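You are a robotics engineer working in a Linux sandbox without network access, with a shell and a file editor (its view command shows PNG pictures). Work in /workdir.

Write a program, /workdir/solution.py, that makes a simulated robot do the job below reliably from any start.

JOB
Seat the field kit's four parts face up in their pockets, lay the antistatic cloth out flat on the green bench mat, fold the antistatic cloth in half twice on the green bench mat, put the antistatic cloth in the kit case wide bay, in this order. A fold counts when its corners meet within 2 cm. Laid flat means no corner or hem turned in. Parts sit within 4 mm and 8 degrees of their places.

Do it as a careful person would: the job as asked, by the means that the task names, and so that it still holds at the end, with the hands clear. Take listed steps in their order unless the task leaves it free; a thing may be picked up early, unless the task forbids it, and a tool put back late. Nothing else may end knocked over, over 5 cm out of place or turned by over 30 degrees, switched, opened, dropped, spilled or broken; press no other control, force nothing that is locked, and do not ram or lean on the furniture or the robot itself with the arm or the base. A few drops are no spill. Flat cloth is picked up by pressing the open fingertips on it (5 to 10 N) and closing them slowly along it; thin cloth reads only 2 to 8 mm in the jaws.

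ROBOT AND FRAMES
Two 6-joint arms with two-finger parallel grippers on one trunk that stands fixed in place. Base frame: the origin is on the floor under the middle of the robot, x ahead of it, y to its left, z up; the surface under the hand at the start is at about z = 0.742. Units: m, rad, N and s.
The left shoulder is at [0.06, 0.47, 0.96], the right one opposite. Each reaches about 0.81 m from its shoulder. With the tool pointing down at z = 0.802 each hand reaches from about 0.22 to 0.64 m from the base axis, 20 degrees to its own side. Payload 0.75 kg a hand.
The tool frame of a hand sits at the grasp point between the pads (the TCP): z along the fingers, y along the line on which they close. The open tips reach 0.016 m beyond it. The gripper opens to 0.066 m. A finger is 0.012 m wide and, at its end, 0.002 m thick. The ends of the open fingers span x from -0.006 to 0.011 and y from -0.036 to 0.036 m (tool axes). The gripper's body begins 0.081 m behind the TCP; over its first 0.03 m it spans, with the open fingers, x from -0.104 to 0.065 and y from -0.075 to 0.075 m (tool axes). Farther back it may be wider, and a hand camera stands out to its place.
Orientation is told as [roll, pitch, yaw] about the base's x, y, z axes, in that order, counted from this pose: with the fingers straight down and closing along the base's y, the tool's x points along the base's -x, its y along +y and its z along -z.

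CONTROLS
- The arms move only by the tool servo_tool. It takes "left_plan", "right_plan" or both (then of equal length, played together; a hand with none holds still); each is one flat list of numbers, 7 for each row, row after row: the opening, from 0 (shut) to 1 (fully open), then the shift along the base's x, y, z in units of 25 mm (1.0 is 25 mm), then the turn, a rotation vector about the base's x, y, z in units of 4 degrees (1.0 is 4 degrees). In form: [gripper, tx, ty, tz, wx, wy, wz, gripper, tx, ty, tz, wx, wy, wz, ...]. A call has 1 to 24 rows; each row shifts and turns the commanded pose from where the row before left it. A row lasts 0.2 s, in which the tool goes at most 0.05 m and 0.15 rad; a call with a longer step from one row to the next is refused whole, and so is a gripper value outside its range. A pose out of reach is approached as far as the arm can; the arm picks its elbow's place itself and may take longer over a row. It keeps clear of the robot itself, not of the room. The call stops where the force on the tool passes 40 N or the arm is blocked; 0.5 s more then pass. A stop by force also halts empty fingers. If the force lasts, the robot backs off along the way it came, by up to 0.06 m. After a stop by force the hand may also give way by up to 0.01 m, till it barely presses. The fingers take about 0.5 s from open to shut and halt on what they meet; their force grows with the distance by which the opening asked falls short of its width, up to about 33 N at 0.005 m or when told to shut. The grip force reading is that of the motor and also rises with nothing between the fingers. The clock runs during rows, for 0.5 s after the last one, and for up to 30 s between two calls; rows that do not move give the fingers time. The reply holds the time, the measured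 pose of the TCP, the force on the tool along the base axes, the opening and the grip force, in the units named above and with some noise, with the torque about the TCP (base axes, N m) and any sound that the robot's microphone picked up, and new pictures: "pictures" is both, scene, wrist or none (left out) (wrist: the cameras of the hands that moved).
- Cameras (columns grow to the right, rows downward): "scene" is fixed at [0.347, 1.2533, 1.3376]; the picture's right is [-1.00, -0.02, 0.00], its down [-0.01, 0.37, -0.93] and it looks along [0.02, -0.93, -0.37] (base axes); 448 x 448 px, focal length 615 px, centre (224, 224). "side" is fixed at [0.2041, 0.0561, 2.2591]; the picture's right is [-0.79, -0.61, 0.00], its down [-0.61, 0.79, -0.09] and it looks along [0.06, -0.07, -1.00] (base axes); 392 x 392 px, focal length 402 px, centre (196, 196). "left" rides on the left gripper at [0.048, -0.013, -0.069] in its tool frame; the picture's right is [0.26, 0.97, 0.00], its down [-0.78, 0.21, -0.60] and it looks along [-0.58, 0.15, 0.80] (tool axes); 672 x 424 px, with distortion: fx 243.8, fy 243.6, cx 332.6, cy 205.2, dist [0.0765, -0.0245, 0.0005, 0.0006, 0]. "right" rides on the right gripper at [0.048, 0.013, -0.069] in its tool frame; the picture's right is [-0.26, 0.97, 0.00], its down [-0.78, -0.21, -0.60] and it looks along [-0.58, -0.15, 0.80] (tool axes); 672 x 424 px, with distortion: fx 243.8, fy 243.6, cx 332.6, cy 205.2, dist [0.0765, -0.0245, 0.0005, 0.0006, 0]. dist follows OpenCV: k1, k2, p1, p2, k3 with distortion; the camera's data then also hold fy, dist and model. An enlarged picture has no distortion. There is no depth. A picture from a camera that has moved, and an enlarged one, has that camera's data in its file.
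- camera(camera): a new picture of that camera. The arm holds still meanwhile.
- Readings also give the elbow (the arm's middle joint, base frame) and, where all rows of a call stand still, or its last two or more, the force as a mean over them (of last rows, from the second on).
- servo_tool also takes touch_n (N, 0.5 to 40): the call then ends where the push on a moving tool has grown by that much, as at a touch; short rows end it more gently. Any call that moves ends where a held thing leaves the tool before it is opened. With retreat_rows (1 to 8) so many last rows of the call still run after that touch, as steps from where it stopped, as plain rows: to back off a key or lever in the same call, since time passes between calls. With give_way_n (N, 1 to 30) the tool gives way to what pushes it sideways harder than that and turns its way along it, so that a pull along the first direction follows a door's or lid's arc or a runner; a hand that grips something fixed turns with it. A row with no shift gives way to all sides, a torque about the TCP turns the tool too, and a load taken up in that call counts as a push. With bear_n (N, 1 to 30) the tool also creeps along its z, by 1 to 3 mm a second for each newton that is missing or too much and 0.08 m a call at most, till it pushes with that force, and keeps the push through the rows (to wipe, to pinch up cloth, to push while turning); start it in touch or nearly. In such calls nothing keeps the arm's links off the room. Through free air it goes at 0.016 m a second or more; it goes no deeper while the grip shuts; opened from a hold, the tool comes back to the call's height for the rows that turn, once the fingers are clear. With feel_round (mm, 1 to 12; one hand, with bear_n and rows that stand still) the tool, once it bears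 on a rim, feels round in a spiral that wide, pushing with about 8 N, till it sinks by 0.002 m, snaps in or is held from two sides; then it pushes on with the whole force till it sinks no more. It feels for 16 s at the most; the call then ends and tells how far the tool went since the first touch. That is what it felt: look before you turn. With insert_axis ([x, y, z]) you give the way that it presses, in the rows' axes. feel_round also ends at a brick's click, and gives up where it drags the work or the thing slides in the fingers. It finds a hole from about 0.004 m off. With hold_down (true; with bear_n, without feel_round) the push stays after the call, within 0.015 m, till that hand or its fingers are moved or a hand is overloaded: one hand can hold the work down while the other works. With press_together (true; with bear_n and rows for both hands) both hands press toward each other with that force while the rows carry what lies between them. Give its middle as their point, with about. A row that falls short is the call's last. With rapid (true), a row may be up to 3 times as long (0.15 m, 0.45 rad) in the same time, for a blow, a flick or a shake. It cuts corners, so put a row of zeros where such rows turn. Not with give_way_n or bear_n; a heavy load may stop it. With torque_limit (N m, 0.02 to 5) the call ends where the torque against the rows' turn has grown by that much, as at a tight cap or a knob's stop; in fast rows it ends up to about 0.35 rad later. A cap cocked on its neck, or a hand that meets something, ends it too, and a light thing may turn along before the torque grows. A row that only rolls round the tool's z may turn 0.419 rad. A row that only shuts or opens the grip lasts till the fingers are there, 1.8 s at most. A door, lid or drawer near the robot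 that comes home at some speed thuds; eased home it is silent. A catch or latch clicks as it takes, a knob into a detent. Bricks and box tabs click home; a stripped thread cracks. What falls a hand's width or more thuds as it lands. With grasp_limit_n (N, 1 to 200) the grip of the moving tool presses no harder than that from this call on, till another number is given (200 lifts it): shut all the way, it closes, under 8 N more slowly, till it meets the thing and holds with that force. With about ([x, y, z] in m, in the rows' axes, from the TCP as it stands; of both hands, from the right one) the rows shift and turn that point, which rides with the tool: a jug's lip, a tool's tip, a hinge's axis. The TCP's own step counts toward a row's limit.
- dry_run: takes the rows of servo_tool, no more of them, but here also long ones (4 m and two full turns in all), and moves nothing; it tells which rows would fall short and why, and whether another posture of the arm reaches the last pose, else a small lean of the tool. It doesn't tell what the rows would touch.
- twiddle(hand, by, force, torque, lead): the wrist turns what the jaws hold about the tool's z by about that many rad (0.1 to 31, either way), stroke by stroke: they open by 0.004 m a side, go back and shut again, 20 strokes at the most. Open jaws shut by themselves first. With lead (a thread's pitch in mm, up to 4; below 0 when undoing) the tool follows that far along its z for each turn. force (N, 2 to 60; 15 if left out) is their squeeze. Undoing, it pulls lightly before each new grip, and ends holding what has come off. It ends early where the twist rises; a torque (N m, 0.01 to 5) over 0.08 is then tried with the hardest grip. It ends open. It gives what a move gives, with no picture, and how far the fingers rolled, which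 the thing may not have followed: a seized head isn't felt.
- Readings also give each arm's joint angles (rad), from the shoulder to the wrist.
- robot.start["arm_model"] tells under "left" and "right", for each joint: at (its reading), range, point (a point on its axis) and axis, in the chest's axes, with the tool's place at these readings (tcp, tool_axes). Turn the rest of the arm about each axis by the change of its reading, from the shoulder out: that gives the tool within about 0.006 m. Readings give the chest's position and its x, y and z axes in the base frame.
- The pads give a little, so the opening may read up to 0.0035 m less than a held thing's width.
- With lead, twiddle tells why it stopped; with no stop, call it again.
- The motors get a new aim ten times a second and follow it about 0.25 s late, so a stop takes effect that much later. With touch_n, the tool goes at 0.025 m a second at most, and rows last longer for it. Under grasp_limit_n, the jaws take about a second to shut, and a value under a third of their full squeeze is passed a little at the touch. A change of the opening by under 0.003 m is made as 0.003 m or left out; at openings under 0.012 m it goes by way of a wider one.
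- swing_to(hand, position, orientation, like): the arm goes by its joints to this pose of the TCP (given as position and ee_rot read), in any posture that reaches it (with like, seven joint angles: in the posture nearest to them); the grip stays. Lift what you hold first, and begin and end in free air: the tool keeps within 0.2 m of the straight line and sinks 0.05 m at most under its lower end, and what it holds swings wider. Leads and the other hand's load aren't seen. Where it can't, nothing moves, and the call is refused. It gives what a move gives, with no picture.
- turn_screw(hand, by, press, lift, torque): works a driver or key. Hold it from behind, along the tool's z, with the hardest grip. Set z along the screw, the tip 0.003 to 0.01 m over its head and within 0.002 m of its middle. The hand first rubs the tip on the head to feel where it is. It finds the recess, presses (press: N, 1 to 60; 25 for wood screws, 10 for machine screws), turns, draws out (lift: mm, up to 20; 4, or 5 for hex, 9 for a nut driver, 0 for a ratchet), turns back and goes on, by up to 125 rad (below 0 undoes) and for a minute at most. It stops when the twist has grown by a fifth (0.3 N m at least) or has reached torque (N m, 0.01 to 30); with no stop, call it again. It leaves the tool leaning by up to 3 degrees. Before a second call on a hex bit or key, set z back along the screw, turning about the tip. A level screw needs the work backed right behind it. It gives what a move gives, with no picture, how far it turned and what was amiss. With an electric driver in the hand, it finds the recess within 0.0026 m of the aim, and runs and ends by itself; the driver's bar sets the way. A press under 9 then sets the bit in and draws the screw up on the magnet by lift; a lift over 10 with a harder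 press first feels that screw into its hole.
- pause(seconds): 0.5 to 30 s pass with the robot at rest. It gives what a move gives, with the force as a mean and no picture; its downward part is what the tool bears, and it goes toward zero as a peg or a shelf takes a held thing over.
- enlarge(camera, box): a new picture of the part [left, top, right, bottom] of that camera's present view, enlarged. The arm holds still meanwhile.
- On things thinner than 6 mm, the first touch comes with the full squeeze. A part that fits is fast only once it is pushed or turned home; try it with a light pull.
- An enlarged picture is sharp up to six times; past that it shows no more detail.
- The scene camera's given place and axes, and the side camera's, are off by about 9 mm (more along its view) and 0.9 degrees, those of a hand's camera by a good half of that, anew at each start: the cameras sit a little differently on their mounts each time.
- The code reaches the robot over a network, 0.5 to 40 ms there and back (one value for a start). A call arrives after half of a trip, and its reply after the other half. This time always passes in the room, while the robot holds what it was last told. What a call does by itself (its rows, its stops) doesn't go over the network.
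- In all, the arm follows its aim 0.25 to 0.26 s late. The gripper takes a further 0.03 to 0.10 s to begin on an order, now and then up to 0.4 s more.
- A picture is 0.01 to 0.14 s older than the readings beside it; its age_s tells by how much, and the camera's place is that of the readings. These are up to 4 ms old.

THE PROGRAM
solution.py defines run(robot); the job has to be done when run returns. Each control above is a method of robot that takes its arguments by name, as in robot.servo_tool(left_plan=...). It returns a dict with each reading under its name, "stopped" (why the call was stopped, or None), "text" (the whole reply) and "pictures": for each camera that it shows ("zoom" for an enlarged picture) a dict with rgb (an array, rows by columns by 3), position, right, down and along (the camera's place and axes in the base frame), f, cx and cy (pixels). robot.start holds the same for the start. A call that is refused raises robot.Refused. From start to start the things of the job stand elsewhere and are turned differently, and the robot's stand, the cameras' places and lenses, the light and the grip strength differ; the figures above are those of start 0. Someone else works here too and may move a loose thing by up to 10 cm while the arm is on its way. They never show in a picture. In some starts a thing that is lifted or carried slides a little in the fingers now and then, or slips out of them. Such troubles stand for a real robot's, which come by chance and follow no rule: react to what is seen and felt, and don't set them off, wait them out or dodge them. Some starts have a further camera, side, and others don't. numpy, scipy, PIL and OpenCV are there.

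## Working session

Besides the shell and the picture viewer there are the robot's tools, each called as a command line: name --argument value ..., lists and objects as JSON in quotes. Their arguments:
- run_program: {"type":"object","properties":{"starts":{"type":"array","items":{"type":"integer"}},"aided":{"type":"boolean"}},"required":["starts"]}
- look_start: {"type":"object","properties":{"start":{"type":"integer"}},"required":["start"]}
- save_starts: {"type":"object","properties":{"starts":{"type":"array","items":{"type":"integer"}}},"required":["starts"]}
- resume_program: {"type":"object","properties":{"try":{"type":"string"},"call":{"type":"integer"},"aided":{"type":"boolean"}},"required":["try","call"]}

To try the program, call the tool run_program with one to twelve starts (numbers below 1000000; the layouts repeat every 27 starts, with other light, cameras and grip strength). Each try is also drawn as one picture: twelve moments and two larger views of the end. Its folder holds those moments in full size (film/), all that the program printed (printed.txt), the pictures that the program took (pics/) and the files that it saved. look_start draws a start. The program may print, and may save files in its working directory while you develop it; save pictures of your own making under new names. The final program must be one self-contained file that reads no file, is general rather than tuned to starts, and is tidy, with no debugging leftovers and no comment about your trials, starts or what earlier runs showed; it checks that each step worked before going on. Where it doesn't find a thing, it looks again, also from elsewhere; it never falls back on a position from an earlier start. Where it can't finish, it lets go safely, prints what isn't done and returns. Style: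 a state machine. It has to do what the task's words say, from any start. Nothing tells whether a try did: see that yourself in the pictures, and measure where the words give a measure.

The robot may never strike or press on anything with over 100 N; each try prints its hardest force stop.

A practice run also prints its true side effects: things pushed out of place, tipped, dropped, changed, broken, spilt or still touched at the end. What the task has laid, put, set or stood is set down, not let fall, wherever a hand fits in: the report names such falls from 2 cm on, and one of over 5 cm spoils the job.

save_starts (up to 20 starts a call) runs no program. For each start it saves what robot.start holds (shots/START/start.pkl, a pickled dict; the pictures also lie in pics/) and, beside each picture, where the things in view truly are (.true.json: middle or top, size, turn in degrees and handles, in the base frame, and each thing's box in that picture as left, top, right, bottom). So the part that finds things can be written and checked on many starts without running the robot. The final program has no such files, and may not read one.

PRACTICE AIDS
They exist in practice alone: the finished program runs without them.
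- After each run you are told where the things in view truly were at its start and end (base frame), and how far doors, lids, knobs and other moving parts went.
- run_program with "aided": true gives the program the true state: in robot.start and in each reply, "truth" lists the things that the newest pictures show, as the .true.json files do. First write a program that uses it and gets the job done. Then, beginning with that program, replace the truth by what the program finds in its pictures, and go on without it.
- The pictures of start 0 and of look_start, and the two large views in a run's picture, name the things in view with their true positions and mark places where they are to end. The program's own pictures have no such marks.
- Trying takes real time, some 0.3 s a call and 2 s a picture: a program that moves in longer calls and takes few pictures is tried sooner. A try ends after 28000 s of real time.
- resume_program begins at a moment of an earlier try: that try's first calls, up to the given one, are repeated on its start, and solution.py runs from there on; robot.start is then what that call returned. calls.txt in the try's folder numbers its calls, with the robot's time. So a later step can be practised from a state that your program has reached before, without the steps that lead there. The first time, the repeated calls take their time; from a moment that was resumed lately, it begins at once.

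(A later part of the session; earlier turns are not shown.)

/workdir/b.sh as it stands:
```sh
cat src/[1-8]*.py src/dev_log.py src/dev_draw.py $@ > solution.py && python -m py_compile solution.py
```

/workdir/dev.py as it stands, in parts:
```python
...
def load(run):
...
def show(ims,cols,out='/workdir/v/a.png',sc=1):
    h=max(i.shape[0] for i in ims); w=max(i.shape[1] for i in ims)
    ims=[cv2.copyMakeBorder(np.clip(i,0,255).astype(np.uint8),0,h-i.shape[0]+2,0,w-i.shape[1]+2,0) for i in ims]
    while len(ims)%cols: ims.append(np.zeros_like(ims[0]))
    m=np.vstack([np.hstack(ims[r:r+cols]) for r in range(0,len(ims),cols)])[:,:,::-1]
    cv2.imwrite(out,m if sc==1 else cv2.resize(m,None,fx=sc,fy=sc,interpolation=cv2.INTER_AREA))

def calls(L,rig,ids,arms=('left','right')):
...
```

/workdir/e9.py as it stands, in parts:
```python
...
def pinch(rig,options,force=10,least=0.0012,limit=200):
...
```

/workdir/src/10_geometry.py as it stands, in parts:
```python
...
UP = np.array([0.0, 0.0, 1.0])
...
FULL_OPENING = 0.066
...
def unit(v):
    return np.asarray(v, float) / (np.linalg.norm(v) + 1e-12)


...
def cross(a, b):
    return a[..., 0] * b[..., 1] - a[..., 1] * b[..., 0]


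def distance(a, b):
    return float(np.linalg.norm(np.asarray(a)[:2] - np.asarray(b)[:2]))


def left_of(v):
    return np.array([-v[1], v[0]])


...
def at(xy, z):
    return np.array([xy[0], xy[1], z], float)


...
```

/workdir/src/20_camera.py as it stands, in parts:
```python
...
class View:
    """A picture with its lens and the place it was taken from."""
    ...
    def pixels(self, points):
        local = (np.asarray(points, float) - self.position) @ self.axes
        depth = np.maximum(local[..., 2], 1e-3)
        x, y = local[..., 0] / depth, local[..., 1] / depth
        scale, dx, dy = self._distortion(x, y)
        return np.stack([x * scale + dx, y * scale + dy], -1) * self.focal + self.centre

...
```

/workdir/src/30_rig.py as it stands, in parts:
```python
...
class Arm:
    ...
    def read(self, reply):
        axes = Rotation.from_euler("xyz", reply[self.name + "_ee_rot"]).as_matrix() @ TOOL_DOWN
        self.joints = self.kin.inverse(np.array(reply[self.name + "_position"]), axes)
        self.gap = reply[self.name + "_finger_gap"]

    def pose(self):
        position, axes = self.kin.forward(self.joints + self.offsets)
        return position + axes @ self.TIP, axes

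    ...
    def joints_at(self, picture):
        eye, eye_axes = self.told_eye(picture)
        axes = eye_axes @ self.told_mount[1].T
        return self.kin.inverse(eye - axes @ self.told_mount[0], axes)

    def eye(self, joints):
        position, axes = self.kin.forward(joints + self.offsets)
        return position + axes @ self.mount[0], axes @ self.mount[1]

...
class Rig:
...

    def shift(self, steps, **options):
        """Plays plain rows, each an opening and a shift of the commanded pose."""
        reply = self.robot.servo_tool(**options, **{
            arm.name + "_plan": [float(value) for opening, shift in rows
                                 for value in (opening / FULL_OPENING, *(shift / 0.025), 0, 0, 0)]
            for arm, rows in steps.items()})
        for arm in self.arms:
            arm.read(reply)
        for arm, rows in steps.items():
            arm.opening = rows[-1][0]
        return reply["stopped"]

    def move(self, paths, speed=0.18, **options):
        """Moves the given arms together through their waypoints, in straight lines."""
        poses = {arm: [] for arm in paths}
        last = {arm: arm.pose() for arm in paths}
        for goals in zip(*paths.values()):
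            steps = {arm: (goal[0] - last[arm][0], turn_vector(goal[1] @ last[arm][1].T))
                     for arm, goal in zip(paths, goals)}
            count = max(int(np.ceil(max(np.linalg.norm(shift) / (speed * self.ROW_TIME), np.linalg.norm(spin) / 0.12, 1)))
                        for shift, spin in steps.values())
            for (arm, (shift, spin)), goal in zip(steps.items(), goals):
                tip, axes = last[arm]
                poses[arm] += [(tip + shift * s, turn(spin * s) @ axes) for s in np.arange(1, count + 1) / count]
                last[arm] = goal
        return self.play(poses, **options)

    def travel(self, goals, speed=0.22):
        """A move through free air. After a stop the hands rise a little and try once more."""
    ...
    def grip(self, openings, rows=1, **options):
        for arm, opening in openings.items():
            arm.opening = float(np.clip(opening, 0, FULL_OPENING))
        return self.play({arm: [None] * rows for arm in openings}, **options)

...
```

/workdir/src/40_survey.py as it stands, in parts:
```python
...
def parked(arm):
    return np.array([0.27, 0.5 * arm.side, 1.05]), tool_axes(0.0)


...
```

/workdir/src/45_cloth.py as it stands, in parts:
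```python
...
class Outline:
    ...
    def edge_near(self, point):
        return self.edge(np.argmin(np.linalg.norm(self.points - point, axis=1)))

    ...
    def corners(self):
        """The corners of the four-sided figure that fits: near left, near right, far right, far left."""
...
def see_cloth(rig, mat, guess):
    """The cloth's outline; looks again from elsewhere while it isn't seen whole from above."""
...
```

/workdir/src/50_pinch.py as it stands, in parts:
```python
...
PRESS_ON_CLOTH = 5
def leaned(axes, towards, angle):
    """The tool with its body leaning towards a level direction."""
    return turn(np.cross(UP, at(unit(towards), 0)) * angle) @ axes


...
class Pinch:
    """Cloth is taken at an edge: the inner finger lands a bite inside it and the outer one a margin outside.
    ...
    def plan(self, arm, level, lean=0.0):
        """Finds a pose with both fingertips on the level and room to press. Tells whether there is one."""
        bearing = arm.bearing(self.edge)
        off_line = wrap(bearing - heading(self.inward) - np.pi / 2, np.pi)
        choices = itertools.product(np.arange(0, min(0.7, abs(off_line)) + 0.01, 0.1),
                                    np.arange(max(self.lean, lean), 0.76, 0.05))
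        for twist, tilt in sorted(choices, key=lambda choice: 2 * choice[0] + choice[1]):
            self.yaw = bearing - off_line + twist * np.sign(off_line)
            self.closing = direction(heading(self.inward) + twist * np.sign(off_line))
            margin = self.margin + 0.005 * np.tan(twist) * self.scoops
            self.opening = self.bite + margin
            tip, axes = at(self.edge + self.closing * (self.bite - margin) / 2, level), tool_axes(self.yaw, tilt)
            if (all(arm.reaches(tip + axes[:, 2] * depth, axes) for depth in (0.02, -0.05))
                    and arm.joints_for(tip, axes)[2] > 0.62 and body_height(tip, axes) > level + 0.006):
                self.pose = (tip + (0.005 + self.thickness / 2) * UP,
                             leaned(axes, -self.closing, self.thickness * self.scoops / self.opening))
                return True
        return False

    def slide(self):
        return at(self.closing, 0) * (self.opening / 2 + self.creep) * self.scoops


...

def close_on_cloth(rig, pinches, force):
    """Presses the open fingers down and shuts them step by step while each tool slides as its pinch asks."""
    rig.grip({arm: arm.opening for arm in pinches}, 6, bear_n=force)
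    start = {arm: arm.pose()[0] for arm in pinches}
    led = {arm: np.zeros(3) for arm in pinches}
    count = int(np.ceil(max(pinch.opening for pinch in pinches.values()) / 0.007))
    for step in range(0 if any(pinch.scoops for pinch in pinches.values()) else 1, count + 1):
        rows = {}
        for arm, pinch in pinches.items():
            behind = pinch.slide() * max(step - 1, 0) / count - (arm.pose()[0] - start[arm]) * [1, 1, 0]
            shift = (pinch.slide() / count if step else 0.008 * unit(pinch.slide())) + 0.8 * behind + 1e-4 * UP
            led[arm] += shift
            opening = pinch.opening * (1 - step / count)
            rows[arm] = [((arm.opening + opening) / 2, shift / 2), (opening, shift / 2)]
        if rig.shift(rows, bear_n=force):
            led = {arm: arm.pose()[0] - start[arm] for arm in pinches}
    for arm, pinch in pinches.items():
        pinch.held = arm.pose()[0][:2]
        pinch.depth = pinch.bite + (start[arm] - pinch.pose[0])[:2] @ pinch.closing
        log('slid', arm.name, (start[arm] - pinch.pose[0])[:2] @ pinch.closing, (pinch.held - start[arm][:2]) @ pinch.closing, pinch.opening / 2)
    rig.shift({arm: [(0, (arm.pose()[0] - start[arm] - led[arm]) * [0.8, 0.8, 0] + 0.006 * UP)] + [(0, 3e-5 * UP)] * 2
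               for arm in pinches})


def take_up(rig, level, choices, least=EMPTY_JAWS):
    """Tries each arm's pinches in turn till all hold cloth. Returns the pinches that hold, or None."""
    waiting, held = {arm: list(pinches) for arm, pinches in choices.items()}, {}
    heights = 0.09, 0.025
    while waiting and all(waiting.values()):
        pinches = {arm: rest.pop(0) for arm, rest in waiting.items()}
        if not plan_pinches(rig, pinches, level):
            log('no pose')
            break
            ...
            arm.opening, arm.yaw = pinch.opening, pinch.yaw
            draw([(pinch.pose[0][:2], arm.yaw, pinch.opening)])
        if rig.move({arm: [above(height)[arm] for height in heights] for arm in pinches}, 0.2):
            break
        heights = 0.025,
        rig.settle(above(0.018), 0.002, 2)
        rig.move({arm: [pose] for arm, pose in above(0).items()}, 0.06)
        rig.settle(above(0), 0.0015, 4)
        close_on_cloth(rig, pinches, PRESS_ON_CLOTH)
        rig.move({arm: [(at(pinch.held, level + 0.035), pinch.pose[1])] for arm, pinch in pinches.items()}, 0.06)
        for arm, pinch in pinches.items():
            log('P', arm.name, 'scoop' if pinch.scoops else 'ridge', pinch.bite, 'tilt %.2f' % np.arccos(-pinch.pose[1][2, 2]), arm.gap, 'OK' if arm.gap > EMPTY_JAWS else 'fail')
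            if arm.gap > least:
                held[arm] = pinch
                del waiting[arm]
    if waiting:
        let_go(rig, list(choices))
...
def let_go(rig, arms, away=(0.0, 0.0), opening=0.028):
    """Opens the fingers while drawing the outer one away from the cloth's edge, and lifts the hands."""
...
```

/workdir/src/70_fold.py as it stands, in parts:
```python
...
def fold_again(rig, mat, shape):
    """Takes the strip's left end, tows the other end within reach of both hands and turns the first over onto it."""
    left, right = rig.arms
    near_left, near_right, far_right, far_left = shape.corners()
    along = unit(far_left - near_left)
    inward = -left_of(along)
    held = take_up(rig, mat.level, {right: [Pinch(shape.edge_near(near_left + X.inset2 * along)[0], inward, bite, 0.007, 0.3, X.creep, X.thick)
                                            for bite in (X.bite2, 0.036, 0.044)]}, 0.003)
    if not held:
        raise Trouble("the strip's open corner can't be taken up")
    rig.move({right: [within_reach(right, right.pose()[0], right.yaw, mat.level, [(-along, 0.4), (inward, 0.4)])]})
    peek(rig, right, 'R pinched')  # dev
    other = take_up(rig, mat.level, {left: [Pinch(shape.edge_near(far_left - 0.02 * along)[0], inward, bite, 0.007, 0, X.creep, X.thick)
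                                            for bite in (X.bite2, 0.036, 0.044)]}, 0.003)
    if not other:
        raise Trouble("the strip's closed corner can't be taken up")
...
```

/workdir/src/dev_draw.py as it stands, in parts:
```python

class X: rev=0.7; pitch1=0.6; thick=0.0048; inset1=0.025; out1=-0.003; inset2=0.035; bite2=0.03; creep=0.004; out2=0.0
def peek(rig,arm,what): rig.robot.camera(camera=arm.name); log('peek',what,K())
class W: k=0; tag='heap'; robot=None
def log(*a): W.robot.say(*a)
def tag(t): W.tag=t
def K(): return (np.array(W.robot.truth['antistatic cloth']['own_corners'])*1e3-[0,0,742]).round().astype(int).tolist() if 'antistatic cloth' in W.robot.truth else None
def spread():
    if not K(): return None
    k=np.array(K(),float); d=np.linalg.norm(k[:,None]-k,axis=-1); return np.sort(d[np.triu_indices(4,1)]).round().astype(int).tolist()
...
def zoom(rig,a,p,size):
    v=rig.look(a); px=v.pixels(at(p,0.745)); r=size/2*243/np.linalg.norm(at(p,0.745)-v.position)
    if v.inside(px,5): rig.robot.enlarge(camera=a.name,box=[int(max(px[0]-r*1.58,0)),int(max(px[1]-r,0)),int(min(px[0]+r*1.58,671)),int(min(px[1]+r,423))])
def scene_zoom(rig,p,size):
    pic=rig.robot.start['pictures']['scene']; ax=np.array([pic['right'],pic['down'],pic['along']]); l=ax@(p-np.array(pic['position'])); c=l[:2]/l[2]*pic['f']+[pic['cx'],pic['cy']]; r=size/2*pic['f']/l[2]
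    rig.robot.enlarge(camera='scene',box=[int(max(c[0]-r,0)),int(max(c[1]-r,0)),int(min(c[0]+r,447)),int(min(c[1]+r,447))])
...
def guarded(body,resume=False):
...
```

```bash
cd /workdir && python - <<'E'
import re
p='src/30_rig.py'; s=open(p).read()
old=s[s.index('    def shift(self, steps, **options):'):s.index('    def move(self, paths')]
new='''    def shift(self, steps, **options):
        """Plays plain rows, each an opening, a shift and perhaps a turn of the commanded pose."""
        def row(opening, shift, spin=np.zeros(3)):
            return [float(value) for value in (opening / FULL_OPENING, *(shift / 0.025), *(spin / np.radians(4)))]
        reply = self.robot.servo_tool(**options, **{arm.name + "_plan": sum((row(*step) for step in rows), [])
                                                    for arm, rows in steps.items()})
        for arm in self.arms:
            arm.read(reply)
        for arm, rows in steps.items():
            arm.opening = rows[-1][0]
        return reply["stopped"]

'''
open(p,'w').write(s.replace(old,new))
p='src/50_pinch.py'; s=open(p).read()
s=s.replace('''leaned(axes, -self.closing, self.thickness * self.scoops / self.opening))''','''leaned(axes, -self.closing, self.roll(0)))''')
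s=s.replace('''    def slide(self):
''','''    def roll(self, share):
        """The lean that keeps the outer finger on the mat when this share of the opening is closed."""
        if not X.rolling: share = 0  # dev
        return self.scoops * min((self.thickness - X.sink * share) / (self.opening * (1 - share) + 0.002), X.maxroll)

    def slide(self):
''')
s=s.replace('''            rows[arm] = [((arm.opening + opening) / 2, shift / 2), (opening, shift / 2)]
        if rig.shift(rows, bear_n=force):''','''            spin = np.cross(at(pinch.closing, 0), UP) * (pinch.roll(step / count) - pinch.roll(max(step - 1, 0) / count))
            shift = shift - np.cross(spin, pinch.pose[1] @ arm.TIP)
            rows[arm] = [((arm.opening + opening) / 2, shift / 2, spin / 2), (opening, shift / 2, spin / 2)]
        if rig.shift(rows, bear_n=force, **X.pics):''')
s=s.replace("close_on_cloth(rig, pinches, PRESS_ON_CLOTH)","close_on_cloth(rig, pinches, X.force)")
open(p,'w').write(s)
p='src/dev_draw.py'; s=open(p).read()
s=s.replace("class X: ","class X: rolling=0; sink=0.002; maxroll=0.3; pics={}; force=5; ")
open(p,'w').write(s)
E
cat > h1m.py <<'E'
def body(rig,mat):
    L,R=rig.arms; rng=np.random.default_rng()
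    sh=see_cloth(rig,mat,mat.centre+[-0.1,0]); nl,nr,fr,fl=sh.corners(); u=unit(fl-nl); v=-left_of(u); X.pics=dict(pictures='wrist')
    T=[(L,fl-0.025*u,v),(R,nl+0.035*u,v),(R,nr+0.035*u,-v),(R,fr-0.025*u,-v),(R,(nl+nr)/2,u)]
    for i,(a,p,d) in enumerate(T):
        X.rolling,X.force=1,5
        o=rig.arms[a is L]; rig.travel({o:parked(o)})
        held=take_up(rig,mat.level,{a:[Pinch(sh.edge_near(p)[0],d,0.03,0.007,0,0.002,0.004)]})
        n=len(W.robot.log)
        if held:
            P=held[a]; rig.move({a:[(at(P.held+0.015*d,mat.level+0.045),P.pose[1])]},0.06,pictures='wrist'); k=K()
            rig.move({a:[(at(P.held+0.005*d,mat.level+0.012),P.pose[1])]},0.06); g=a.gap; let_go(rig,[a],-d)
        else: g=0;k=None
        log('TRIAL',i,X.rolling,X.force,g,n,k); W.hist.append(g)
run=guarded(body,True)
E
sh b.sh res.py h1m.py
```

```text
(no output)
```

resume_program --try "030_start4" --call 178 --aided true

```text
start 4: the program ran to its end; ended at 337 s after 116 calls; force stops 0; side effects: none; picture: runs/034_start4/film.png
truly, at the start (base frame, m): strap tester middle [0.316, 0.225, 0.757], turned 111.0 degrees; earthing block middle [0.443, 0.462, 0.759], turned -124.0 degrees; fuse pack middle [0.331, 0.481, 0.757], turned 179.0 degrees; cord reel middle [0.303, 0.305, 0.756], turned 123.0 degrees; antistatic cloth middle [0.511, -0.452, 0.757], its own corners [[0.38, -0.437, 0.741], [0.513, -0.388, 0.741], [0.569, -0.545, 0.741], [0.492, -0.563, 0.741]], 27% lying open; green bench mat top [0.5, -0.09, 0.742], turned -90.0 degrees; kit case wide bay top [0.565, 0.272, 0.744], turned -90.0 degrees; kit case middle [0.528, 0.272, 0.753], turned -180.0 degrees
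truly, at the end (base frame, m): strap tester middle [0.316, 0.225, 0.757], turned 111.0 degrees; earthing block middle [0.443, 0.462, 0.759], turned -124.0 degrees; fuse pack middle [0.331, 0.481, 0.757], turned 179.0 degrees; cord reel middle [0.303, 0.305, 0.756], turned 123.0 degrees; antistatic cloth middle [0.382, -0.108, 0.746], its own corners [[0.296, 0.053, 0.743], [0.313, 0.055, 0.744], [0.299, -0.257, 0.745], [0.296, -0.265, 0.743]], 47% lying open; green bench mat top [0.5, -0.09, 0.742], turned -90.0 degrees; kit case wide bay top [0.565, 0.272, 0.744], turned -90.0 degrees; red tape gun middle [0.484, 0.595, 0.769], turned 8.0 degrees; kit case middle [0.528, 0.272, 0.753], turned -180.0 degrees
336.7 0.0024 0.002 0.002 0.0027 0.0017
```

```bash
cd /workdir; cut -c1-170 runs/034_start4/log.txt | grep -v STOP; python - <<'E'
from dev import *
L,rig,V,extra=load('034_start4')
ids=[i for i,(n,kw,r) in enumerate(L) if n=='servo_tool' and r['pictures']]
print(ids)
ims=[]
for i in ids[:16]:
    r=L[i][2]; c,p=list(r['pictures'].items())[0]; a=getattr(rig,c); a.read(r); v=View(p,*a.eye(a.joints_at(p))); q=v.pixels(a.pose()[0]).astype(int)
    im=v.rgb[max(q[1]-90,0):q[1]+50,q[0]-100:q[0]+100]; ims.append(cv2.resize(im,None,fx=1.3,fy=1.3,interpolation=cv2.INTER_CUBIC))
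show(ims,4)
calls(L,rig,ids[:8],('left',))
E
```

```text
1 t208 resumed 030_start4
10 t213 SEEN 1 heap 0.49 0.50 [[287, 60, 1], [298, 59, 3], [304, -280, 18], [300, -284, 2]] [89, 94, 97, 109]
26 t233 slid left 0.0043 0.0184 0.0185
28 t235 P left scoop 0.03 tilt 0.10 0.0024 OK
33 t240 TRIAL 0 1 5 0.0024 29 [[317, 62, 1], [338, 61, 1], [304, -277, 5], [292, -283, 1]]
49 t262 slid right 0.0 0.0197 0.0185
51 t264 P right scoop 0.03 tilt 0.11 0.002 OK
56 t269 TRIAL 1 1 5 0.002 52 [[334, 15, 59], [342, 15, 52], [302, -274, 3], [292, -283, 1]]
70 t285 slid right 0.0002 0.0204 0.0185
72 t287 P right scoop 0.03 tilt 0.10 0.002 OK
77 t292 TRIAL 2 1 5 0.002 73 [[305, 58, 7], [320, 57, 14], [299, -235, 60], [288, -258, 1]]
90 t307 slid right -0.0011 0.0191 0.0185
92 t309 P right scoop 0.03 tilt 0.10 0.0027 OK
97 t314 TRIAL 3 1 5 0.0027 93 [[305, 59, 5], [321, 59, 11], [309, -276, 11], [294, -264, 2]]
109 t329 slid right 0.0001 0.0234 0.0185
111 t332 P right scoop 0.03 tilt 0.10 0.0017 OK
116 t337 TRIAL 4 1 5 0.0017 112 [[296, 53, 1], [313, 55, 2], [298, -252, 3], [296, -265, 1]]
116 t337 real 239.4042
[20, 21, 22, 23, 24, 25, 26, 29, 43, 44, 45, 46, 47, 48, 49, 52, 64, 65, 66, 67, 68, 69, 70, 73, 84, 85, 86, 87, 88, 89, 90, 93, 103, 104, 105, 106, 107, 108, 109, 112]
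20 servo l rows 2 tip [0.4463 0.041  0.7442] tilt 0.13 q [-0.81  0.4   0.82] F [-12.6  12.8   3.8] gap 0.0371 {'bear_n': 5, 'pictures': 'wrist'} 
21 servo l rows 2 tip [0.446  0.0402 0.7439] tilt 0.14 q [-0.82  0.41  0.84] F [ 8.5 -9.4  8.3] gap 0.0299 {'bear_n': 5, 'pictures': 'wrist'} 
22 servo l rows 2 tip [0.446  0.0412 0.744 ] tilt 0.16 q [-0.81  0.43  0.87] F [ 9.  -9.1  8. ] gap 0.0258 {'bear_n': 5, 'pictures': 'wrist'} 
23 servo l rows 2 tip [0.4448 0.0393 0.7433] tilt 0.18 q [-0.81  0.44  0.9 ] F [ 6.9 -8.2  9.7] gap 0.0177 {'bear_n': 5, 'pictures': 'wrist'} 
24 servo l rows 2 tip [0.4451 0.0401 0.743 ] tilt 0.21 q [-0.8   0.45  0.93] F [ 4.6 -2.4 12.5] gap 0.0129 {'bear_n': 5, 'pictures': 'wrist'} 
25 servo l rows 2 tip [0.4452 0.0368 0.7468] tilt 0.25 q [-0.79  0.47  0.96] F [-10.   10.1   2.8] gap 0.0071 {'bear_n': 5, 'pictures': 'wrist'} stopped in row 2 (left hand): 
26 servo l rows 2 tip [0.4472 0.0309 0.7454] tilt 0.25 q [-0.8   0.45  0.94] F [-9.9 11.6  8.4] gap 0.0024 {'bear_n': 5, 'pictures': 'wrist'} 
29 servo l rows 2 tip [0.4482 0.015  0.7869] tilt 0.10 q [-0.84  0.33  0.52] F [-13.8  16.7   1.8] gap 0.0024 {'pictures': 'wrist'} 
```

View /workdir/v/a.png

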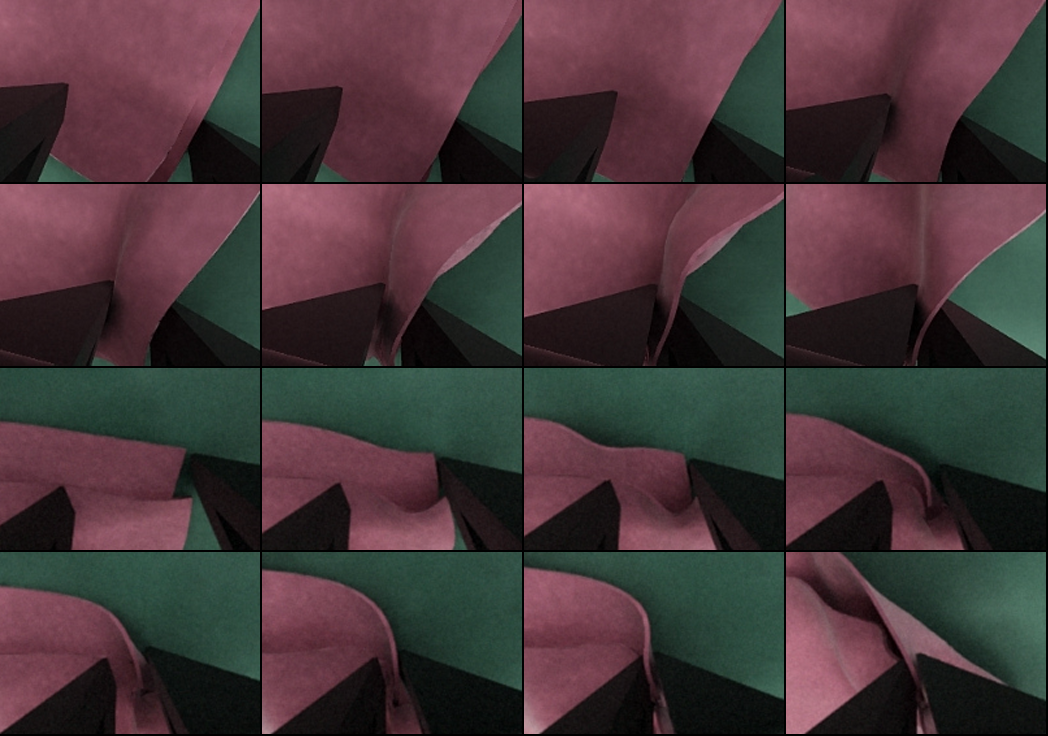

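```bash
cd /workdir && python - <<'E'
from dev import *
L,rig,V,extra=load('034_start4')
ims=[]
for i in [29,52,73,93,112]:
    r=L[i][2]; c,p=list(r['pictures'].items())[0]
    ims.append(cv2.resize(p['rgb'][60:400,130:560],None,fx=0.75,fy=0.75,interpolation=cv2.INTER_AREA))
show(ims,3)
E
```

```text
(no output)
```

View /workdir/v/a.png

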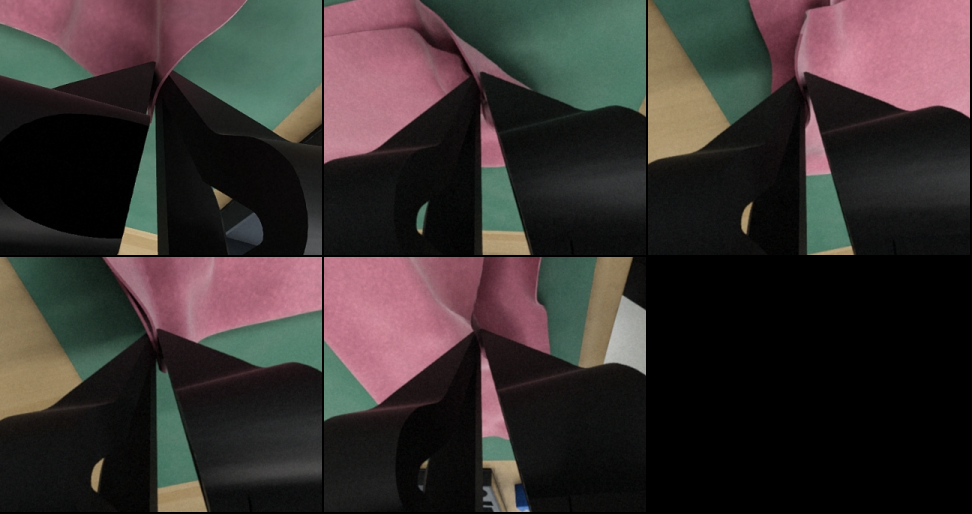

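```bash
cd /workdir && cat > seq.py <<'E'
from dev import *
def seq(run,ids,cols=7,sc=0.75):
    L,rig,V,extra=load(run); ims=[]
    for i in ids:
        r=L[i][2]; c,p=list(r['pictures'].items())[0]; a=getattr(rig,c); a.read(r); v=View(p,*a.eye(a.joints_at(p))); q=v.pixels(a.pose()[0]).astype(int)
        im=v.rgb[max(q[1]-110,0):q[1]+50,q[0]-90:q[0]+90]; ims.append(cv2.resize(im*1.3,None,fx=sc,fy=sc,interpolation=cv2.INTER_CUBIC))
    show(ims,cols); return L,rig
E
python - <<'E'
from seq import *
L,rig=seq('034_start4',[*range(64,71),*range(103,110),*range(84,91)],7,0.85)
calls(L,rig,[*range(62,71),*range(102,110)],('right',))
E
```

```text
62 servo r rows 1 tip [ 0.3282 -0.2703  0.7506] tilt 0.10 q [0.61 1.01 2.02] F [-4.8 -4.8  2.9] gap 0.0371 {} 
63 servo r rows 6 tip [ 0.3297 -0.2701  0.7441] tilt 0.10 q [0.61 0.99 2.02] F [-9.1 -7.2 16.3] gap 0.0374 {'bear_n': 5} 
64 servo r rows 2 tip [ 0.3296 -0.2614  0.7452] tilt 0.10 q [0.63 0.98 2.  ] F [-7.6 -5.7  2.8] gap 0.0371 {'bear_n': 5, 'pictures': 'wrist'} 
65 servo r rows 2 tip [ 0.3329 -0.2606  0.7444] tilt 0.12 q [0.62 0.98 2.  ] F [-1.6 -0.6  6.6] gap 0.0313 {'bear_n': 5, 'pictures': 'wrist'} 
66 servo r rows 2 tip [ 0.3335 -0.2616  0.7439] tilt 0.14 q [0.61 0.98 2.01] F [ 4.2  2.  13.3] gap 0.0245 {'bear_n': 5, 'pictures': 'wrist'} 
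67 servo r rows 2 tip [ 0.3335 -0.2649  0.7437] tilt 0.15 q [0.6  0.99 2.03] F [ 7.5  0.8 10.3] gap 0.0177 {'bear_n': 5, 'pictures': 'wrist'} 
68 servo r rows 2 tip [ 0.3337 -0.266   0.7436] tilt 0.19 q [0.57 0.99 2.05] F [ 5.6 -8.5 16. ] gap 0.0122 {'bear_n': 5, 'pictures': 'wrist'} 
69 servo r rows 2 tip [ 0.3258 -0.2503  0.7438] tilt 0.25 q [0.59 0.99 2.07] F [-3.4 -0.9 -0.1] gap 0.0071 {'bear_n': 5, 'pictures': 'wrist'} stopped in row 2 (right hand):
70 servo r rows 2 tip [ 0.3281 -0.2497  0.7436] tilt 0.26 q [0.59 0.99 2.07] F [-9.6 -6.8 13.1] gap 0.002 {'bear_n': 5, 'pictures': 'wrist'} 
102 servo r rows 6 tip [ 0.3014 -0.1136  0.7434] tilt 0.10 q [1.05 0.79 1.61] F [-4.8 -5.8 15.3] gap 0.0371 {'bear_n': 5} 
103 servo r rows 2 tip [ 0.3015 -0.1133  0.7434] tilt 0.10 q [1.05 0.79 1.61] F [-6.8 -7.   9.2] gap 0.0371 {'bear_n': 5, 'pictures': 'wrist'} 
104 servo r rows 2 tip [ 0.3016 -0.1132  0.7431] tilt 0.10 q [1.05 0.78 1.6 ] F [-10.6 -11.   11.3] gap 0.032 {'bear_n': 5, 'pictures': 'wrist'} 
105 servo r rows 2 tip [ 0.3157 -0.118   0.7429] tilt 0.12 q [1.03 0.78 1.6 ] F [-4.4 -7.4  4.8] gap 0.0241 {'bear_n': 5, 'pictures': 'wrist'} 
106 servo r rows 2 tip [ 0.3174 -0.1179  0.7427] tilt 0.14 q [1.04 0.78 1.6 ] F [ -6.8 -10.6  16.3] gap 0.0184 {'bear_n': 5, 'pictures': 'wrist'} 
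107 servo r rows 2 tip [ 0.3158 -0.1116  0.7428] tilt 0.16 q [1.05 0.78 1.6 ] F [-0.2  2.1 -0.6] gap 0.0109 {'bear_n': 5, 'pictures': 'wrist'} stopped in row 2 (right hand):
108 servo r rows 2 tip [ 0.3164 -0.1105  0.743 ] tilt 0.26 q [1.1  0.78 1.63] F [-2.5  3.5 11.9] gap 0.0068 {'bear_n': 5, 'pictures': 'wrist'} 
109 servo r rows 2 tip [ 0.3246 -0.108   0.7447] tilt 0.29 q [1.09 0.78 1.64] F [1.3 7.3 7. ] gap 0.0017 {'bear_n': 5, 'pictures': 'wrist'} 
```

View /workdir/v/a.png

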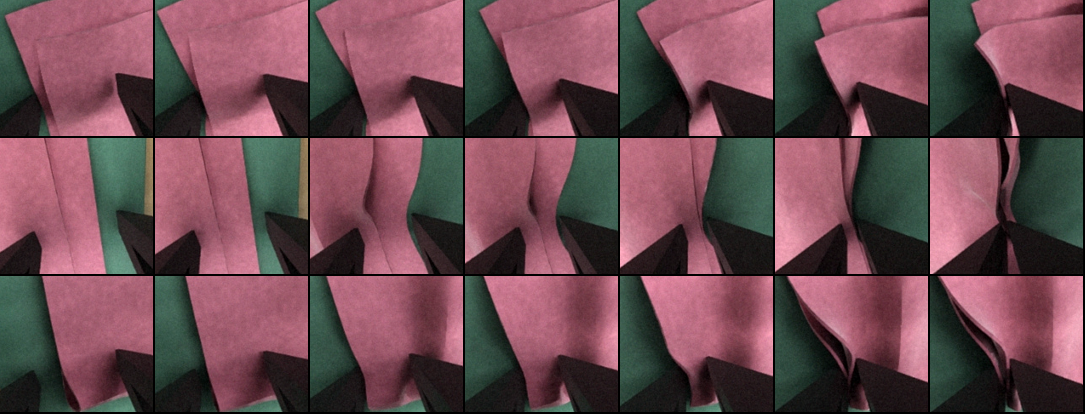

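```bash
cd /workdir && python - <<'E'
p='src/50_pinch.py'; s=open(p).read()
old=s[s.index('def close_on_cloth('):s.index('def take_up(')]
new='''def close_on_cloth(rig, pinches, force):
    """Presses the open fingers down and shuts them step by step while each tool slides as its pinch asks."""
    rig.grip({arm: arm.opening for arm in pinches}, 6, bear_n=force)
    start = {arm: arm.pose()[0][:2] for arm in pinches}
    led = {arm: 0.0 for arm in pinches}
    count = int(np.ceil(max(pinch.opening for pinch in pinches.values()) / 0.006))
    for step in range(count + 1 - X.last):
        rows = {}
        for arm, pinch in pinches.items():
            slide = np.linalg.norm(pinch.slide())
            behind = slide * step / (count - X.last / 2) - (arm.pose()[0][:2] - start[arm]) @ pinch.closing
            lead = np.clip(X.gain * behind + X.lead, 0, 0.009) * pinch.scoops
            led[arm] += lead
            opening = pinch.opening * (1 - step / count)
            spin = np.cross(at(pinch.closing, 0), UP) * (pinch.roll(step / count) - pinch.roll(max(step - 1, 0) / count))
            shift = at(pinch.closing * lead, 1e-4) - np.cross(spin, pinch.pose[1] @ arm.TIP)
            rows[arm] = [((arm.opening + opening) / 2, shift / 2, spin / 2), (opening, shift / 2, spin / 2)]
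        if rig.shift(rows, **X.pics, **(dict(bear_n=force) if X.bear else {})):
            led = {arm: (arm.pose()[0][:2] - start[arm]) @ pinch.closing for arm, pinch in pinches.items()}
            rig.grip({arm: arm.opening for arm in pinches}, 3, bear_n=force)
    rig.shift({arm: [(0, np.zeros(3))] for arm in pinches}, **X.pics)
    rows = {}
    for arm, pinch in pinches.items():
        pinch.held = arm.pose()[0][:2]
        pinch.depth = pinch.bite + (start[arm] - pinch.pose[0][:2]) @ pinch.closing
        slid = (pinch.held - start[arm]) @ pinch.closing
        log('slid', arm.name, pinch.depth - pinch.bite, slid, pinch.opening / 2, led[arm])
        rows[arm] = [(0, at(0.8 * (slid - led[arm]) * pinch.closing, 0.006))] + [(0, 3e-5 * UP)] * 2
    rig.shift(rows)


'''
open(p,'w').write(s.replace(old,new))
p='src/dev_draw.py'; s=open(p).read()
s=s.replace("class X: ","class X: last=2; gain=0.7; lead=0.003; bear=1; ")
open(p,'w').write(s)
E
cat > h1m.py <<'E'
def body(rig,mat):
    L,R=rig.arms; rng=np.random.default_rng()
    sh=see_cloth(rig,mat,mat.centre+[-0.1,0]); nl,nr,fr,fl=sh.corners(); u=unit(fl-nl); v=-left_of(u); X.pics=dict(pictures='wrist')
    T=[(R,nl+0.04*u,v),(L,fl-0.025*u,v),(R,nr+0.04*u,-v),(R,fr-0.025*u,-v),(R,(nl+nr)/2,u)]
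    for i,(a,p,d) in enumerate(T):
        X.rolling,X.force,X.sink,X.bear=1,7,0.001,0
        o=rig.arms[a is L]; rig.travel({o:parked(o)})
        held=take_up(rig,mat.level,{a:[Pinch(sh.edge_near(p)[0],d,0.034,0.007,0,0.0,0.002)]})
        n=len(W.robot.log)
        if held:
            P=held[a]; rig.move({a:[(at(P.held+0.025*d,mat.level+0.06),P.pose[1])]},0.06,pictures='wrist'); k=K()
            rig.move({a:[(at(P.edge+P.depth*d,mat.level+0.012),P.pose[1])]},0.06); g=a.gap; let_go(rig,[a],-d)
        else: g=0;k=None
        log('TRIAL',i,X.rolling,X.force,g,n,k); W.hist.append(g)
run=guarded(body,True)
E
cat >> seq.py <<'E'
def trials(run,sc=0.75):
    L,rig,V,extra=load(run); rows=[]; cur=[]
    T=[int(l.split()[0]) for l in open(f'runs/{run}/log.txt') if ' TRIAL ' in l]; a0=0; ims=[]
    for t in T:
        ids=[i for i in range(a0,t+1) if L[i][0]=='servo_tool' and L[i][2]['pictures']]; a0=t+1
        ids=(ids[:1]*8+ids)[-7:]
        for i in ids:
            r=L[i][2]; c,p=list(r['pictures'].items())[0]; a=getattr(rig,c); a.read(r); v=View(p,*a.eye(a.joints_at(p))); q=v.pixels(a.pose()[0]).astype(int)
            im=v.rgb[max(q[1]-110,0):q[1]+50,q[0]-90:q[0]+90] if i!=ids[-1] else cv2.resize(v.rgb[max(q[1]-160,0):q[1]+80,q[0]-135:q[0]+135],(180,160))
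            ims.append(cv2.resize(im*1.3,None,fx=sc,fy=sc,interpolation=cv2.INTER_CUBIC))
        a.read(L[ids[0]][2]); p0=a.pose()[0]; out=[]
        for i in ids[:-1]: a.read(L[i][2]); out.append('%.0f/%.1f/%.0f'%(distance(a.pose()[0],p0)*1e3,a.pose()[0][2]*1e3-742,L[i][2][a.name+'_force'][2]))
        print(*out)
    show(ims,7)
E
sh b.sh res.py h1m.py
```

```text
(no output)
```

resume_program --try "030_start4" --call 178 --aided true

```text
start 4: the program ran to its end; ended at 345 s after 116 calls; force stops 2, the hardest at 41 N; side effects: none; picture: runs/035_start4/film.png
truly, at the start (base frame, m): strap tester middle [0.316, 0.225, 0.757], turned 111.0 degrees; earthing block middle [0.443, 0.462, 0.759], turned -124.0 degrees; fuse pack middle [0.331, 0.481, 0.757], turned 179.0 degrees; cord reel middle [0.303, 0.305, 0.756], turned 123.0 degrees; antistatic cloth middle [0.511, -0.452, 0.757], its own corners [[0.38, -0.437, 0.741], [0.513, -0.388, 0.741], [0.569, -0.545, 0.741], [0.492, -0.563, 0.741]], 27% lying open; green bench mat top [0.5, -0.09, 0.742], turned -90.0 degrees; kit case wide bay top [0.565, 0.272, 0.744], turned -90.0 degrees; kit case middle [0.528, 0.272, 0.753], turned -180.0 degrees
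truly, at the end (base frame, m): strap tester middle [0.316, 0.225, 0.757], turned 111.0 degrees; earthing block middle [0.443, 0.462, 0.759], turned -124.0 degrees; fuse pack middle [0.331, 0.481, 0.757], turned 179.0 degrees; cord reel middle [0.303, 0.305, 0.756], turned 123.0 degrees; antistatic cloth middle [0.373, -0.114, 0.748], its own corners [[0.283, 0.039, 0.753], [0.29, 0.039, 0.753], [0.296, -0.261, 0.751], [0.284, -0.237, 0.743]], 44% lying open; green bench mat top [0.5, -0.09, 0.742], turned -90.0 degrees; kit case wide bay top [0.565, 0.272, 0.744], turned -90.0 degrees; red tape gun middle [0.484, 0.595, 0.769], turned 8.0 degrees; kit case middle [0.528, 0.272, 0.753], turned -180.0 degrees
344.6 0.0031 0 0.0034 0.002 0.0031
```

```bash
cd /workdir && R=$(ls runs | tail -1); grep -E 'slid|TRIAL|STOP' runs/$R/log.txt | cut -c1-130; python -c "
from seq import *
trials('$R',0.8)"
```

```text
23 t231 slid right -0.0003 0.0215 0.0205 0.028
30 t239 TRIAL 0 1 7 0.0031 26 [[312, 11, 79], [306, 7, 74], [301, -278, 19], [300, -284, 3]]
42 t256 slid left 0.0006 0.0206 0.0205 0.028
47 t262 TRIAL 1 1 7 0 48 None
58 t276 STOP stopped in row 2 (right hand): the force on the tool passed its limit at 41 N (the readings are from after the stop);
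60 t280 STOP stopped in row 2 (right hand): the held thing left the tool; the commanded pose is now the measured one
62 t282 STOP stopped in row 2 (right hand): the held thing left the tool; the commanded pose is now the measured one
65 t285 slid right 0.0014 0.0096 0.0205 0.0139
72 t294 TRIAL 2 1 7 0.0034 68 [[291, 57, 6], [293, 52, 8], [315, -243, 85], [306, -253, 67]]
83 t306 STOP stopped in row 2 (right hand): the held thing left the tool; the commanded pose is now the measured one
85 t309 slid right -0.0009 0.0245 0.0205 0.0227
92 t317 TRIAL 3 1 7 0.002 88 [[294, 55, 11], [296, 50, 10], [334, -287, 36], [313, -273, 1]]
104 t331 STOP stopped in row 2 (right hand): the force on the tool passed its limit at 40 N (the readings are from after the stop)
109 t336 slid right 0.0023 0.0186 0.0205 0.0259
116 t345 TRIAL 4 1 7 0.0031 112 [[282, 36, 11], [289, 33, 10], [297, -257, 6], [285, -238, 1]]
0/0.2/12 3/0.5/9 8/0.4/8 14/0.1/10 17/0.3/8 19/0.6/10
0/0.3/15 4/0.2/14 8/0.1/15 13/0.2/13 15/0.2/15 20/0.1/14
0/1.0/25 4/1.1/0 5/0.8/4 9/1.3/3 14/1.0/27 15/1.2/25
0/1.2/12 4/1.1/14 10/1.3/13 15/1.0/11 23/1.3/2 25/1.2/18
0/0.3/23 3/0.0/2 10/0.3/14 13/0.2/19 20/0.2/19 23/0.9/16
```

View /workdir/v/a.png

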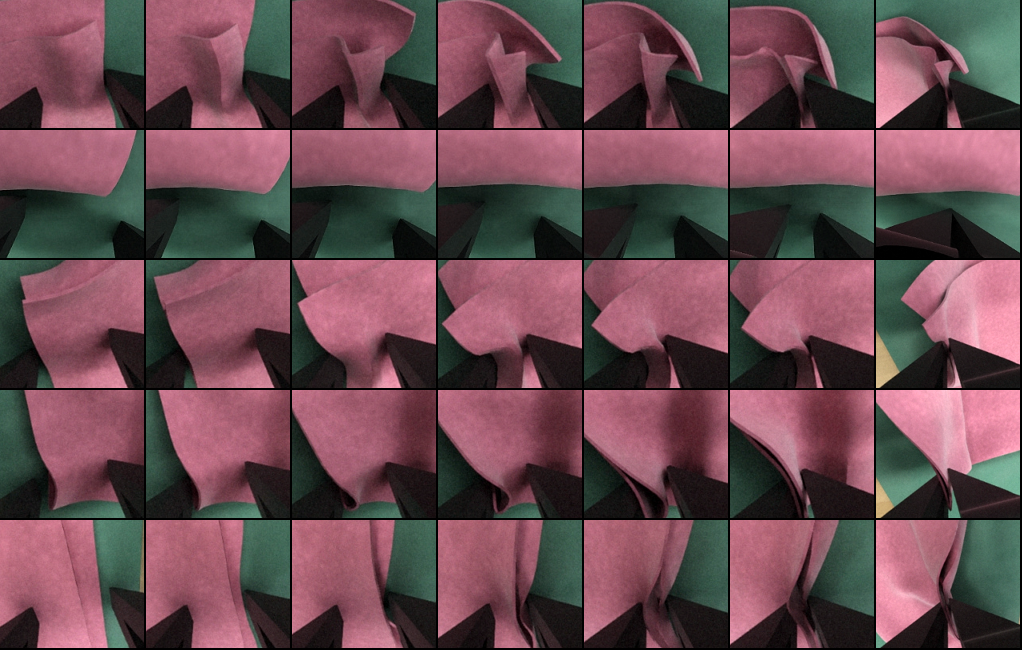

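```bash
cd /workdir && python - <<'E'
p='src/70_fold.py'; s=open(p).read()
s=s.replace("for bite in (X.bite2, 0.036, 0.044)]}, 0.003)","for bite in (X.bite2, 0.04)]})")
open(p,'w').write(s)
p='src/dev_draw.py'; s=open(p).read()
s=s.replace("rolling=0; sink=0.002;","rolling=1; sink=0.001;").replace("force=5;","force=6.5;").replace("thick=0.0048","thick=0.002").replace("bite2=0.03; creep=0.004","bite2=0.032; creep=0.0")
open(p,'w').write(s)
E
cat > g4m.py <<'E'
def body(rig,mat):
    sh=see_cloth(rig,mat,mat.centre+[-0.1,0]); log(K()); X.pics=dict(pictures='wrist')
    guess=fold_again(rig,mat,sh); tag('fold2'); sh=see_cloth(rig,mat,guess); c=sh.corners(); W.hist.append(spread()); log('FOLD2',spread(),c.round(4).tolist()); zoom(rig,rig.right,sh.centre,0.25); scene_zoom(rig,at(sh.centre,mat.level+0.02),0.3)
run=guarded(body,True)
E
sh b.sh res.py g4m.py
```

```text
(no output)
```

resume_program --try "030_start4" --call 178 --aided true

```text
start 4: the program ran to its end; ended at 278 s after 63 calls; force stops 0; side effects: fk cloth is still touched; picture: runs/036_start4/film.png
truly, at the start (base frame, m): strap tester middle [0.316, 0.225, 0.757], turned 111.0 degrees; earthing block middle [0.443, 0.462, 0.759], turned -124.0 degrees; fuse pack middle [0.331, 0.481, 0.757], turned 179.0 degrees; cord reel middle [0.303, 0.305, 0.756], turned 123.0 degrees; antistatic cloth middle [0.511, -0.452, 0.757], its own corners [[0.38, -0.437, 0.741], [0.513, -0.388, 0.741], [0.569, -0.545, 0.741], [0.492, -0.563, 0.741]], 27% lying open; green bench mat top [0.5, -0.09, 0.742], turned -90.0 degrees; kit case wide bay top [0.565, 0.272, 0.744], turned -90.0 degrees; kit case middle [0.528, 0.272, 0.753], turned -180.0 degrees
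truly, at the end (base frame, m): strap tester middle [0.316, 0.225, 0.757], turned 111.0 degrees; earthing block middle [0.443, 0.462, 0.759], turned -124.0 degrees; fuse pack middle [0.331, 0.481, 0.757], turned 179.0 degrees; cord reel middle [0.303, 0.305, 0.756], turned 123.0 degrees; antistatic cloth middle [0.375, -0.113, 0.748], its own corners [[0.299, 0.017, 0.785], [0.308, 0.018, 0.773], [0.302, -0.278, 0.76], [0.299, -0.283, 0.745]], 46% lying open; green bench mat top [0.5, -0.09, 0.742], turned -90.0 degrees; kit case wide bay top [0.565, 0.272, 0.744], turned -90.0 degrees; kit case middle [0.528, 0.272, 0.753], turned -180.0 degrees
278.4 EXC Trouble("the strip's closed corner can't be taken up")
```

resume_program --try "030_start17" --call 190 --aided true

```text
start 17: the program ran to its end; ended at 260 s after 33 calls; force stops 0; side effects: fk cloth is still touched; picture: runs/037_start17/film.png
truly, at the start (base frame, m): strap tester middle [0.313, 0.3, 0.757], turned -85.0 degrees; earthing block middle [0.413, 0.451, 0.759], turned -77.0 degrees; fuse pack middle [0.301, 0.373, 0.757], turned -8.0 degrees; cord reel middle [0.312, 0.185, 0.756], turned -99.0 degrees; antistatic cloth middle [0.45, -0.503, 0.758], its own corners [[0.319, -0.489, 0.741], [0.443, -0.444, 0.741], [0.526, -0.598, 0.741], [0.433, -0.604, 0.741]], 27% lying open; green bench mat top [0.5, -0.09, 0.742], turned -90.0 degrees; kit case wide bay top [0.565, 0.272, 0.744], turned -90.0 degrees; kit case middle [0.528, 0.272, 0.753], turned -180.0 degrees
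truly, at the end (base frame, m): strap tester middle [0.313, 0.3, 0.757], turned -85.0 degrees; earthing block middle [0.413, 0.451, 0.759], turned -77.0 degrees; fuse pack middle [0.301, 0.373, 0.757], turned -8.0 degrees; cord reel middle [0.312, 0.185, 0.756], turned -99.0 degrees; antistatic cloth middle [0.374, -0.117, 0.747], its own corners [[0.331, 0.025, 0.789], [0.302, -0.272, 0.744], [0.286, -0.292, 0.743], [0.299, 0.05, 0.743]], 50% lying open; green bench mat top [0.5, -0.09, 0.742], turned -90.0 degrees; kit case wide bay top [0.565, 0.272, 0.744], turned -90.0 degrees; kit case middle [0.528, 0.272, 0.753], turned -180.0 degrees
259.5 EXC Trouble("the strip's closed corner can't be taken up")
```

```bash
cd /workdir && for R in $(ls runs | tail -2); do cut -c1-200 runs/$R/log.txt; ls runs/$R/pics | tail -8 | tr '\n' ' '; done
```

```text
1 t208 resumed 030_start4
10 t213 SEEN 1 heap 0.49 0.50 [[287, 60, 1], [298, 59, 3], [304, -280, 18], [300, -284, 2]] [88, 95, 96, 110]
10 t213 [[287, 60, 1], [298, 59, 3], [304, -280, 18], [300, -284, 2]]
22 t229 slid right -0.0004 0.0198 0.0195 0.0322
24 t232 P right scoop 0.032 tilt 0.30 0.0037 OK
26 t233 peek R pinched [[299, 17, 37], [308, 18, 25], [302, -279, 19], [300, -283, 3]]
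40 t248 slid left 0.0053 0.0183 0.0195 0.0225
42 t251 P left scoop 0.032 tilt 0.05 0.0 fail
57 t271 slid left 0.0001 0.0262 0.0235 0.0263
59 t274 STOP stopped in row 3 (left hand): the held thing left the tool; the commanded pose is now the measured one
60 t275 P left scoop 0.04 tilt 0.04 0.0 fail
63 t278 Traceback (most recent call last):
  File "solution.py", line 1265, in run
    W.mat=mat; body(rig,mat)
               ~~~~^^^^^^^^^
  File "solution.py", line 1281, in body
    guess=fold_again(rig,mat,sh); tag('fold2'); sh=see_cloth(rig,mat,guess); c=sh.corners(); W.hist.append(spread()); log('FOLD2',spread(),c.round(4).tolist()); zoom(rig,rig.right,sh.centre,0.25); sce
  File "solution.py", line 1177, in fold_again
    raise Trouble("the strip's closed corner can't be taken up")
<run_path>.Trouble: the strip's closed corner can't be taken up

63 t278 real 149.0624
266_left.json 266_left.png 267_left.json 267_left.png 268_left.json 268_left.png 269_left.json 269_left.png 1 t223 resumed 030_start17
10 t229 SEEN 1 heap 0.50 0.50 [[304, 49, 19], [308, -282, 3], [286, -291, 1], [304, 47, 1]] [89, 93, 98, 107]
10 t229 [[304, 49, 19], [308, -282, 3], [286, -291, 1], [304, 47, 1]]
21 t242 STOP stopped in row 2 (right hand): the held thing left the tool; the commanded pose is now the measured one
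24 t246 STOP stopped in row 2 (right hand): the held thing left the tool; the commanded pose is now the measured one
26 t253 slid right -0.0026 0.0054 0.0195 0.0095
28 t255 P right scoop 0.032 tilt 0.30 0.0027 OK
30 t256 peek R pinched [[331, 26, 47], [302, -273, 2], [286, -292, 1], [299, 50, 1]]
30 t256 no pose
33 t260 Traceback (most recent call last):
  File "solution.py", line 1265, in run
    W.mat=mat; body(rig,mat)
               ~~~~^^^^^^^^^
  File "solution.py", line 1281, in body
    guess=fold_again(rig,mat,sh); tag('fold2'); sh=see_cloth(rig,mat,guess); c=sh.corners(); W.hist.append(spread()); log('FOLD2',spread(),c.round(4).tolist()); zoom(rig,rig.right,sh.centre,0.25); sce
  File "solution.py", line 1177, in fold_again
    raise Trouble("the strip's closed corner can't be taken up")
<run_path>.Trouble: the strip's closed corner can't be taken up

33 t260 real 81.0003
246_right.json 246_right.png 247_right.json 247_right.png 250_right.json 250_right.png 254_right.json 254_right.png 
```

```bash
cd /workdir && cat >> seq.py <<'E'
def strip(runs,sc=0.8,cols=7):
    ims=[]
    for run in runs:
        L,rig,V,extra=load(run); last=-9; out=[]
        for i,(n,kw,r) in enumerate(L):
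            if n=='servo_tool' and r['pictures']:
                if i-last>3:
                    while len(ims)%cols: ims.append(np.zeros((8,8,3)))
                    print(*out); out=[]; p0=None
                last=i; c,p=list(r['pictures'].items())[0]; a=getattr(rig,c); a.read(r); v=View(p,*a.eye(a.joints_at(p))); q=v.pixels(a.pose()[0]).astype(int)
                p0=a.pose()[0] if p0 is None else p0
                out.append('%.0f/%.1f/%.0f%s'%(distance(a.pose()[0],p0)*1e3,a.pose()[0][2]*1e3-742,r[a.name+'_force'][2],'S'*bool(r['stopped'])))
                ims.append(cv2.resize(v.rgb[max(q[1]-110,0):q[1]+50,q[0]-90:q[0]+90]*1.3,None,fx=sc,fy=sc,interpolation=cv2.INTER_CUBIC))
        print(*out)
    show(ims,cols)
E
python -c "
from seq import *
strip(['036_start4','037_start17'],0.75,8)"
```

```text
0/1.2/9 2/1.4/10 5/1.8/7 9/1.8/9 13/1.9/8 21/2.1/13 20/2.0/13
0/1.3/8 2/1.0/10 5/0.6/10 9/0.6/11 12/0.7/11 14/0.1/14 16/-0.4/9
0/0.5/11 5/0.4/5 9/0.3/10 12/0.2/9 19/0.4/8 21/0.0/10 25/0.1/12 27/0.2/10

0/4.8/10 2/4.9/8 5/5.2/9 7/5.8/1S 5/6.1/4 10/6.7/1S 8/6.0/7
```

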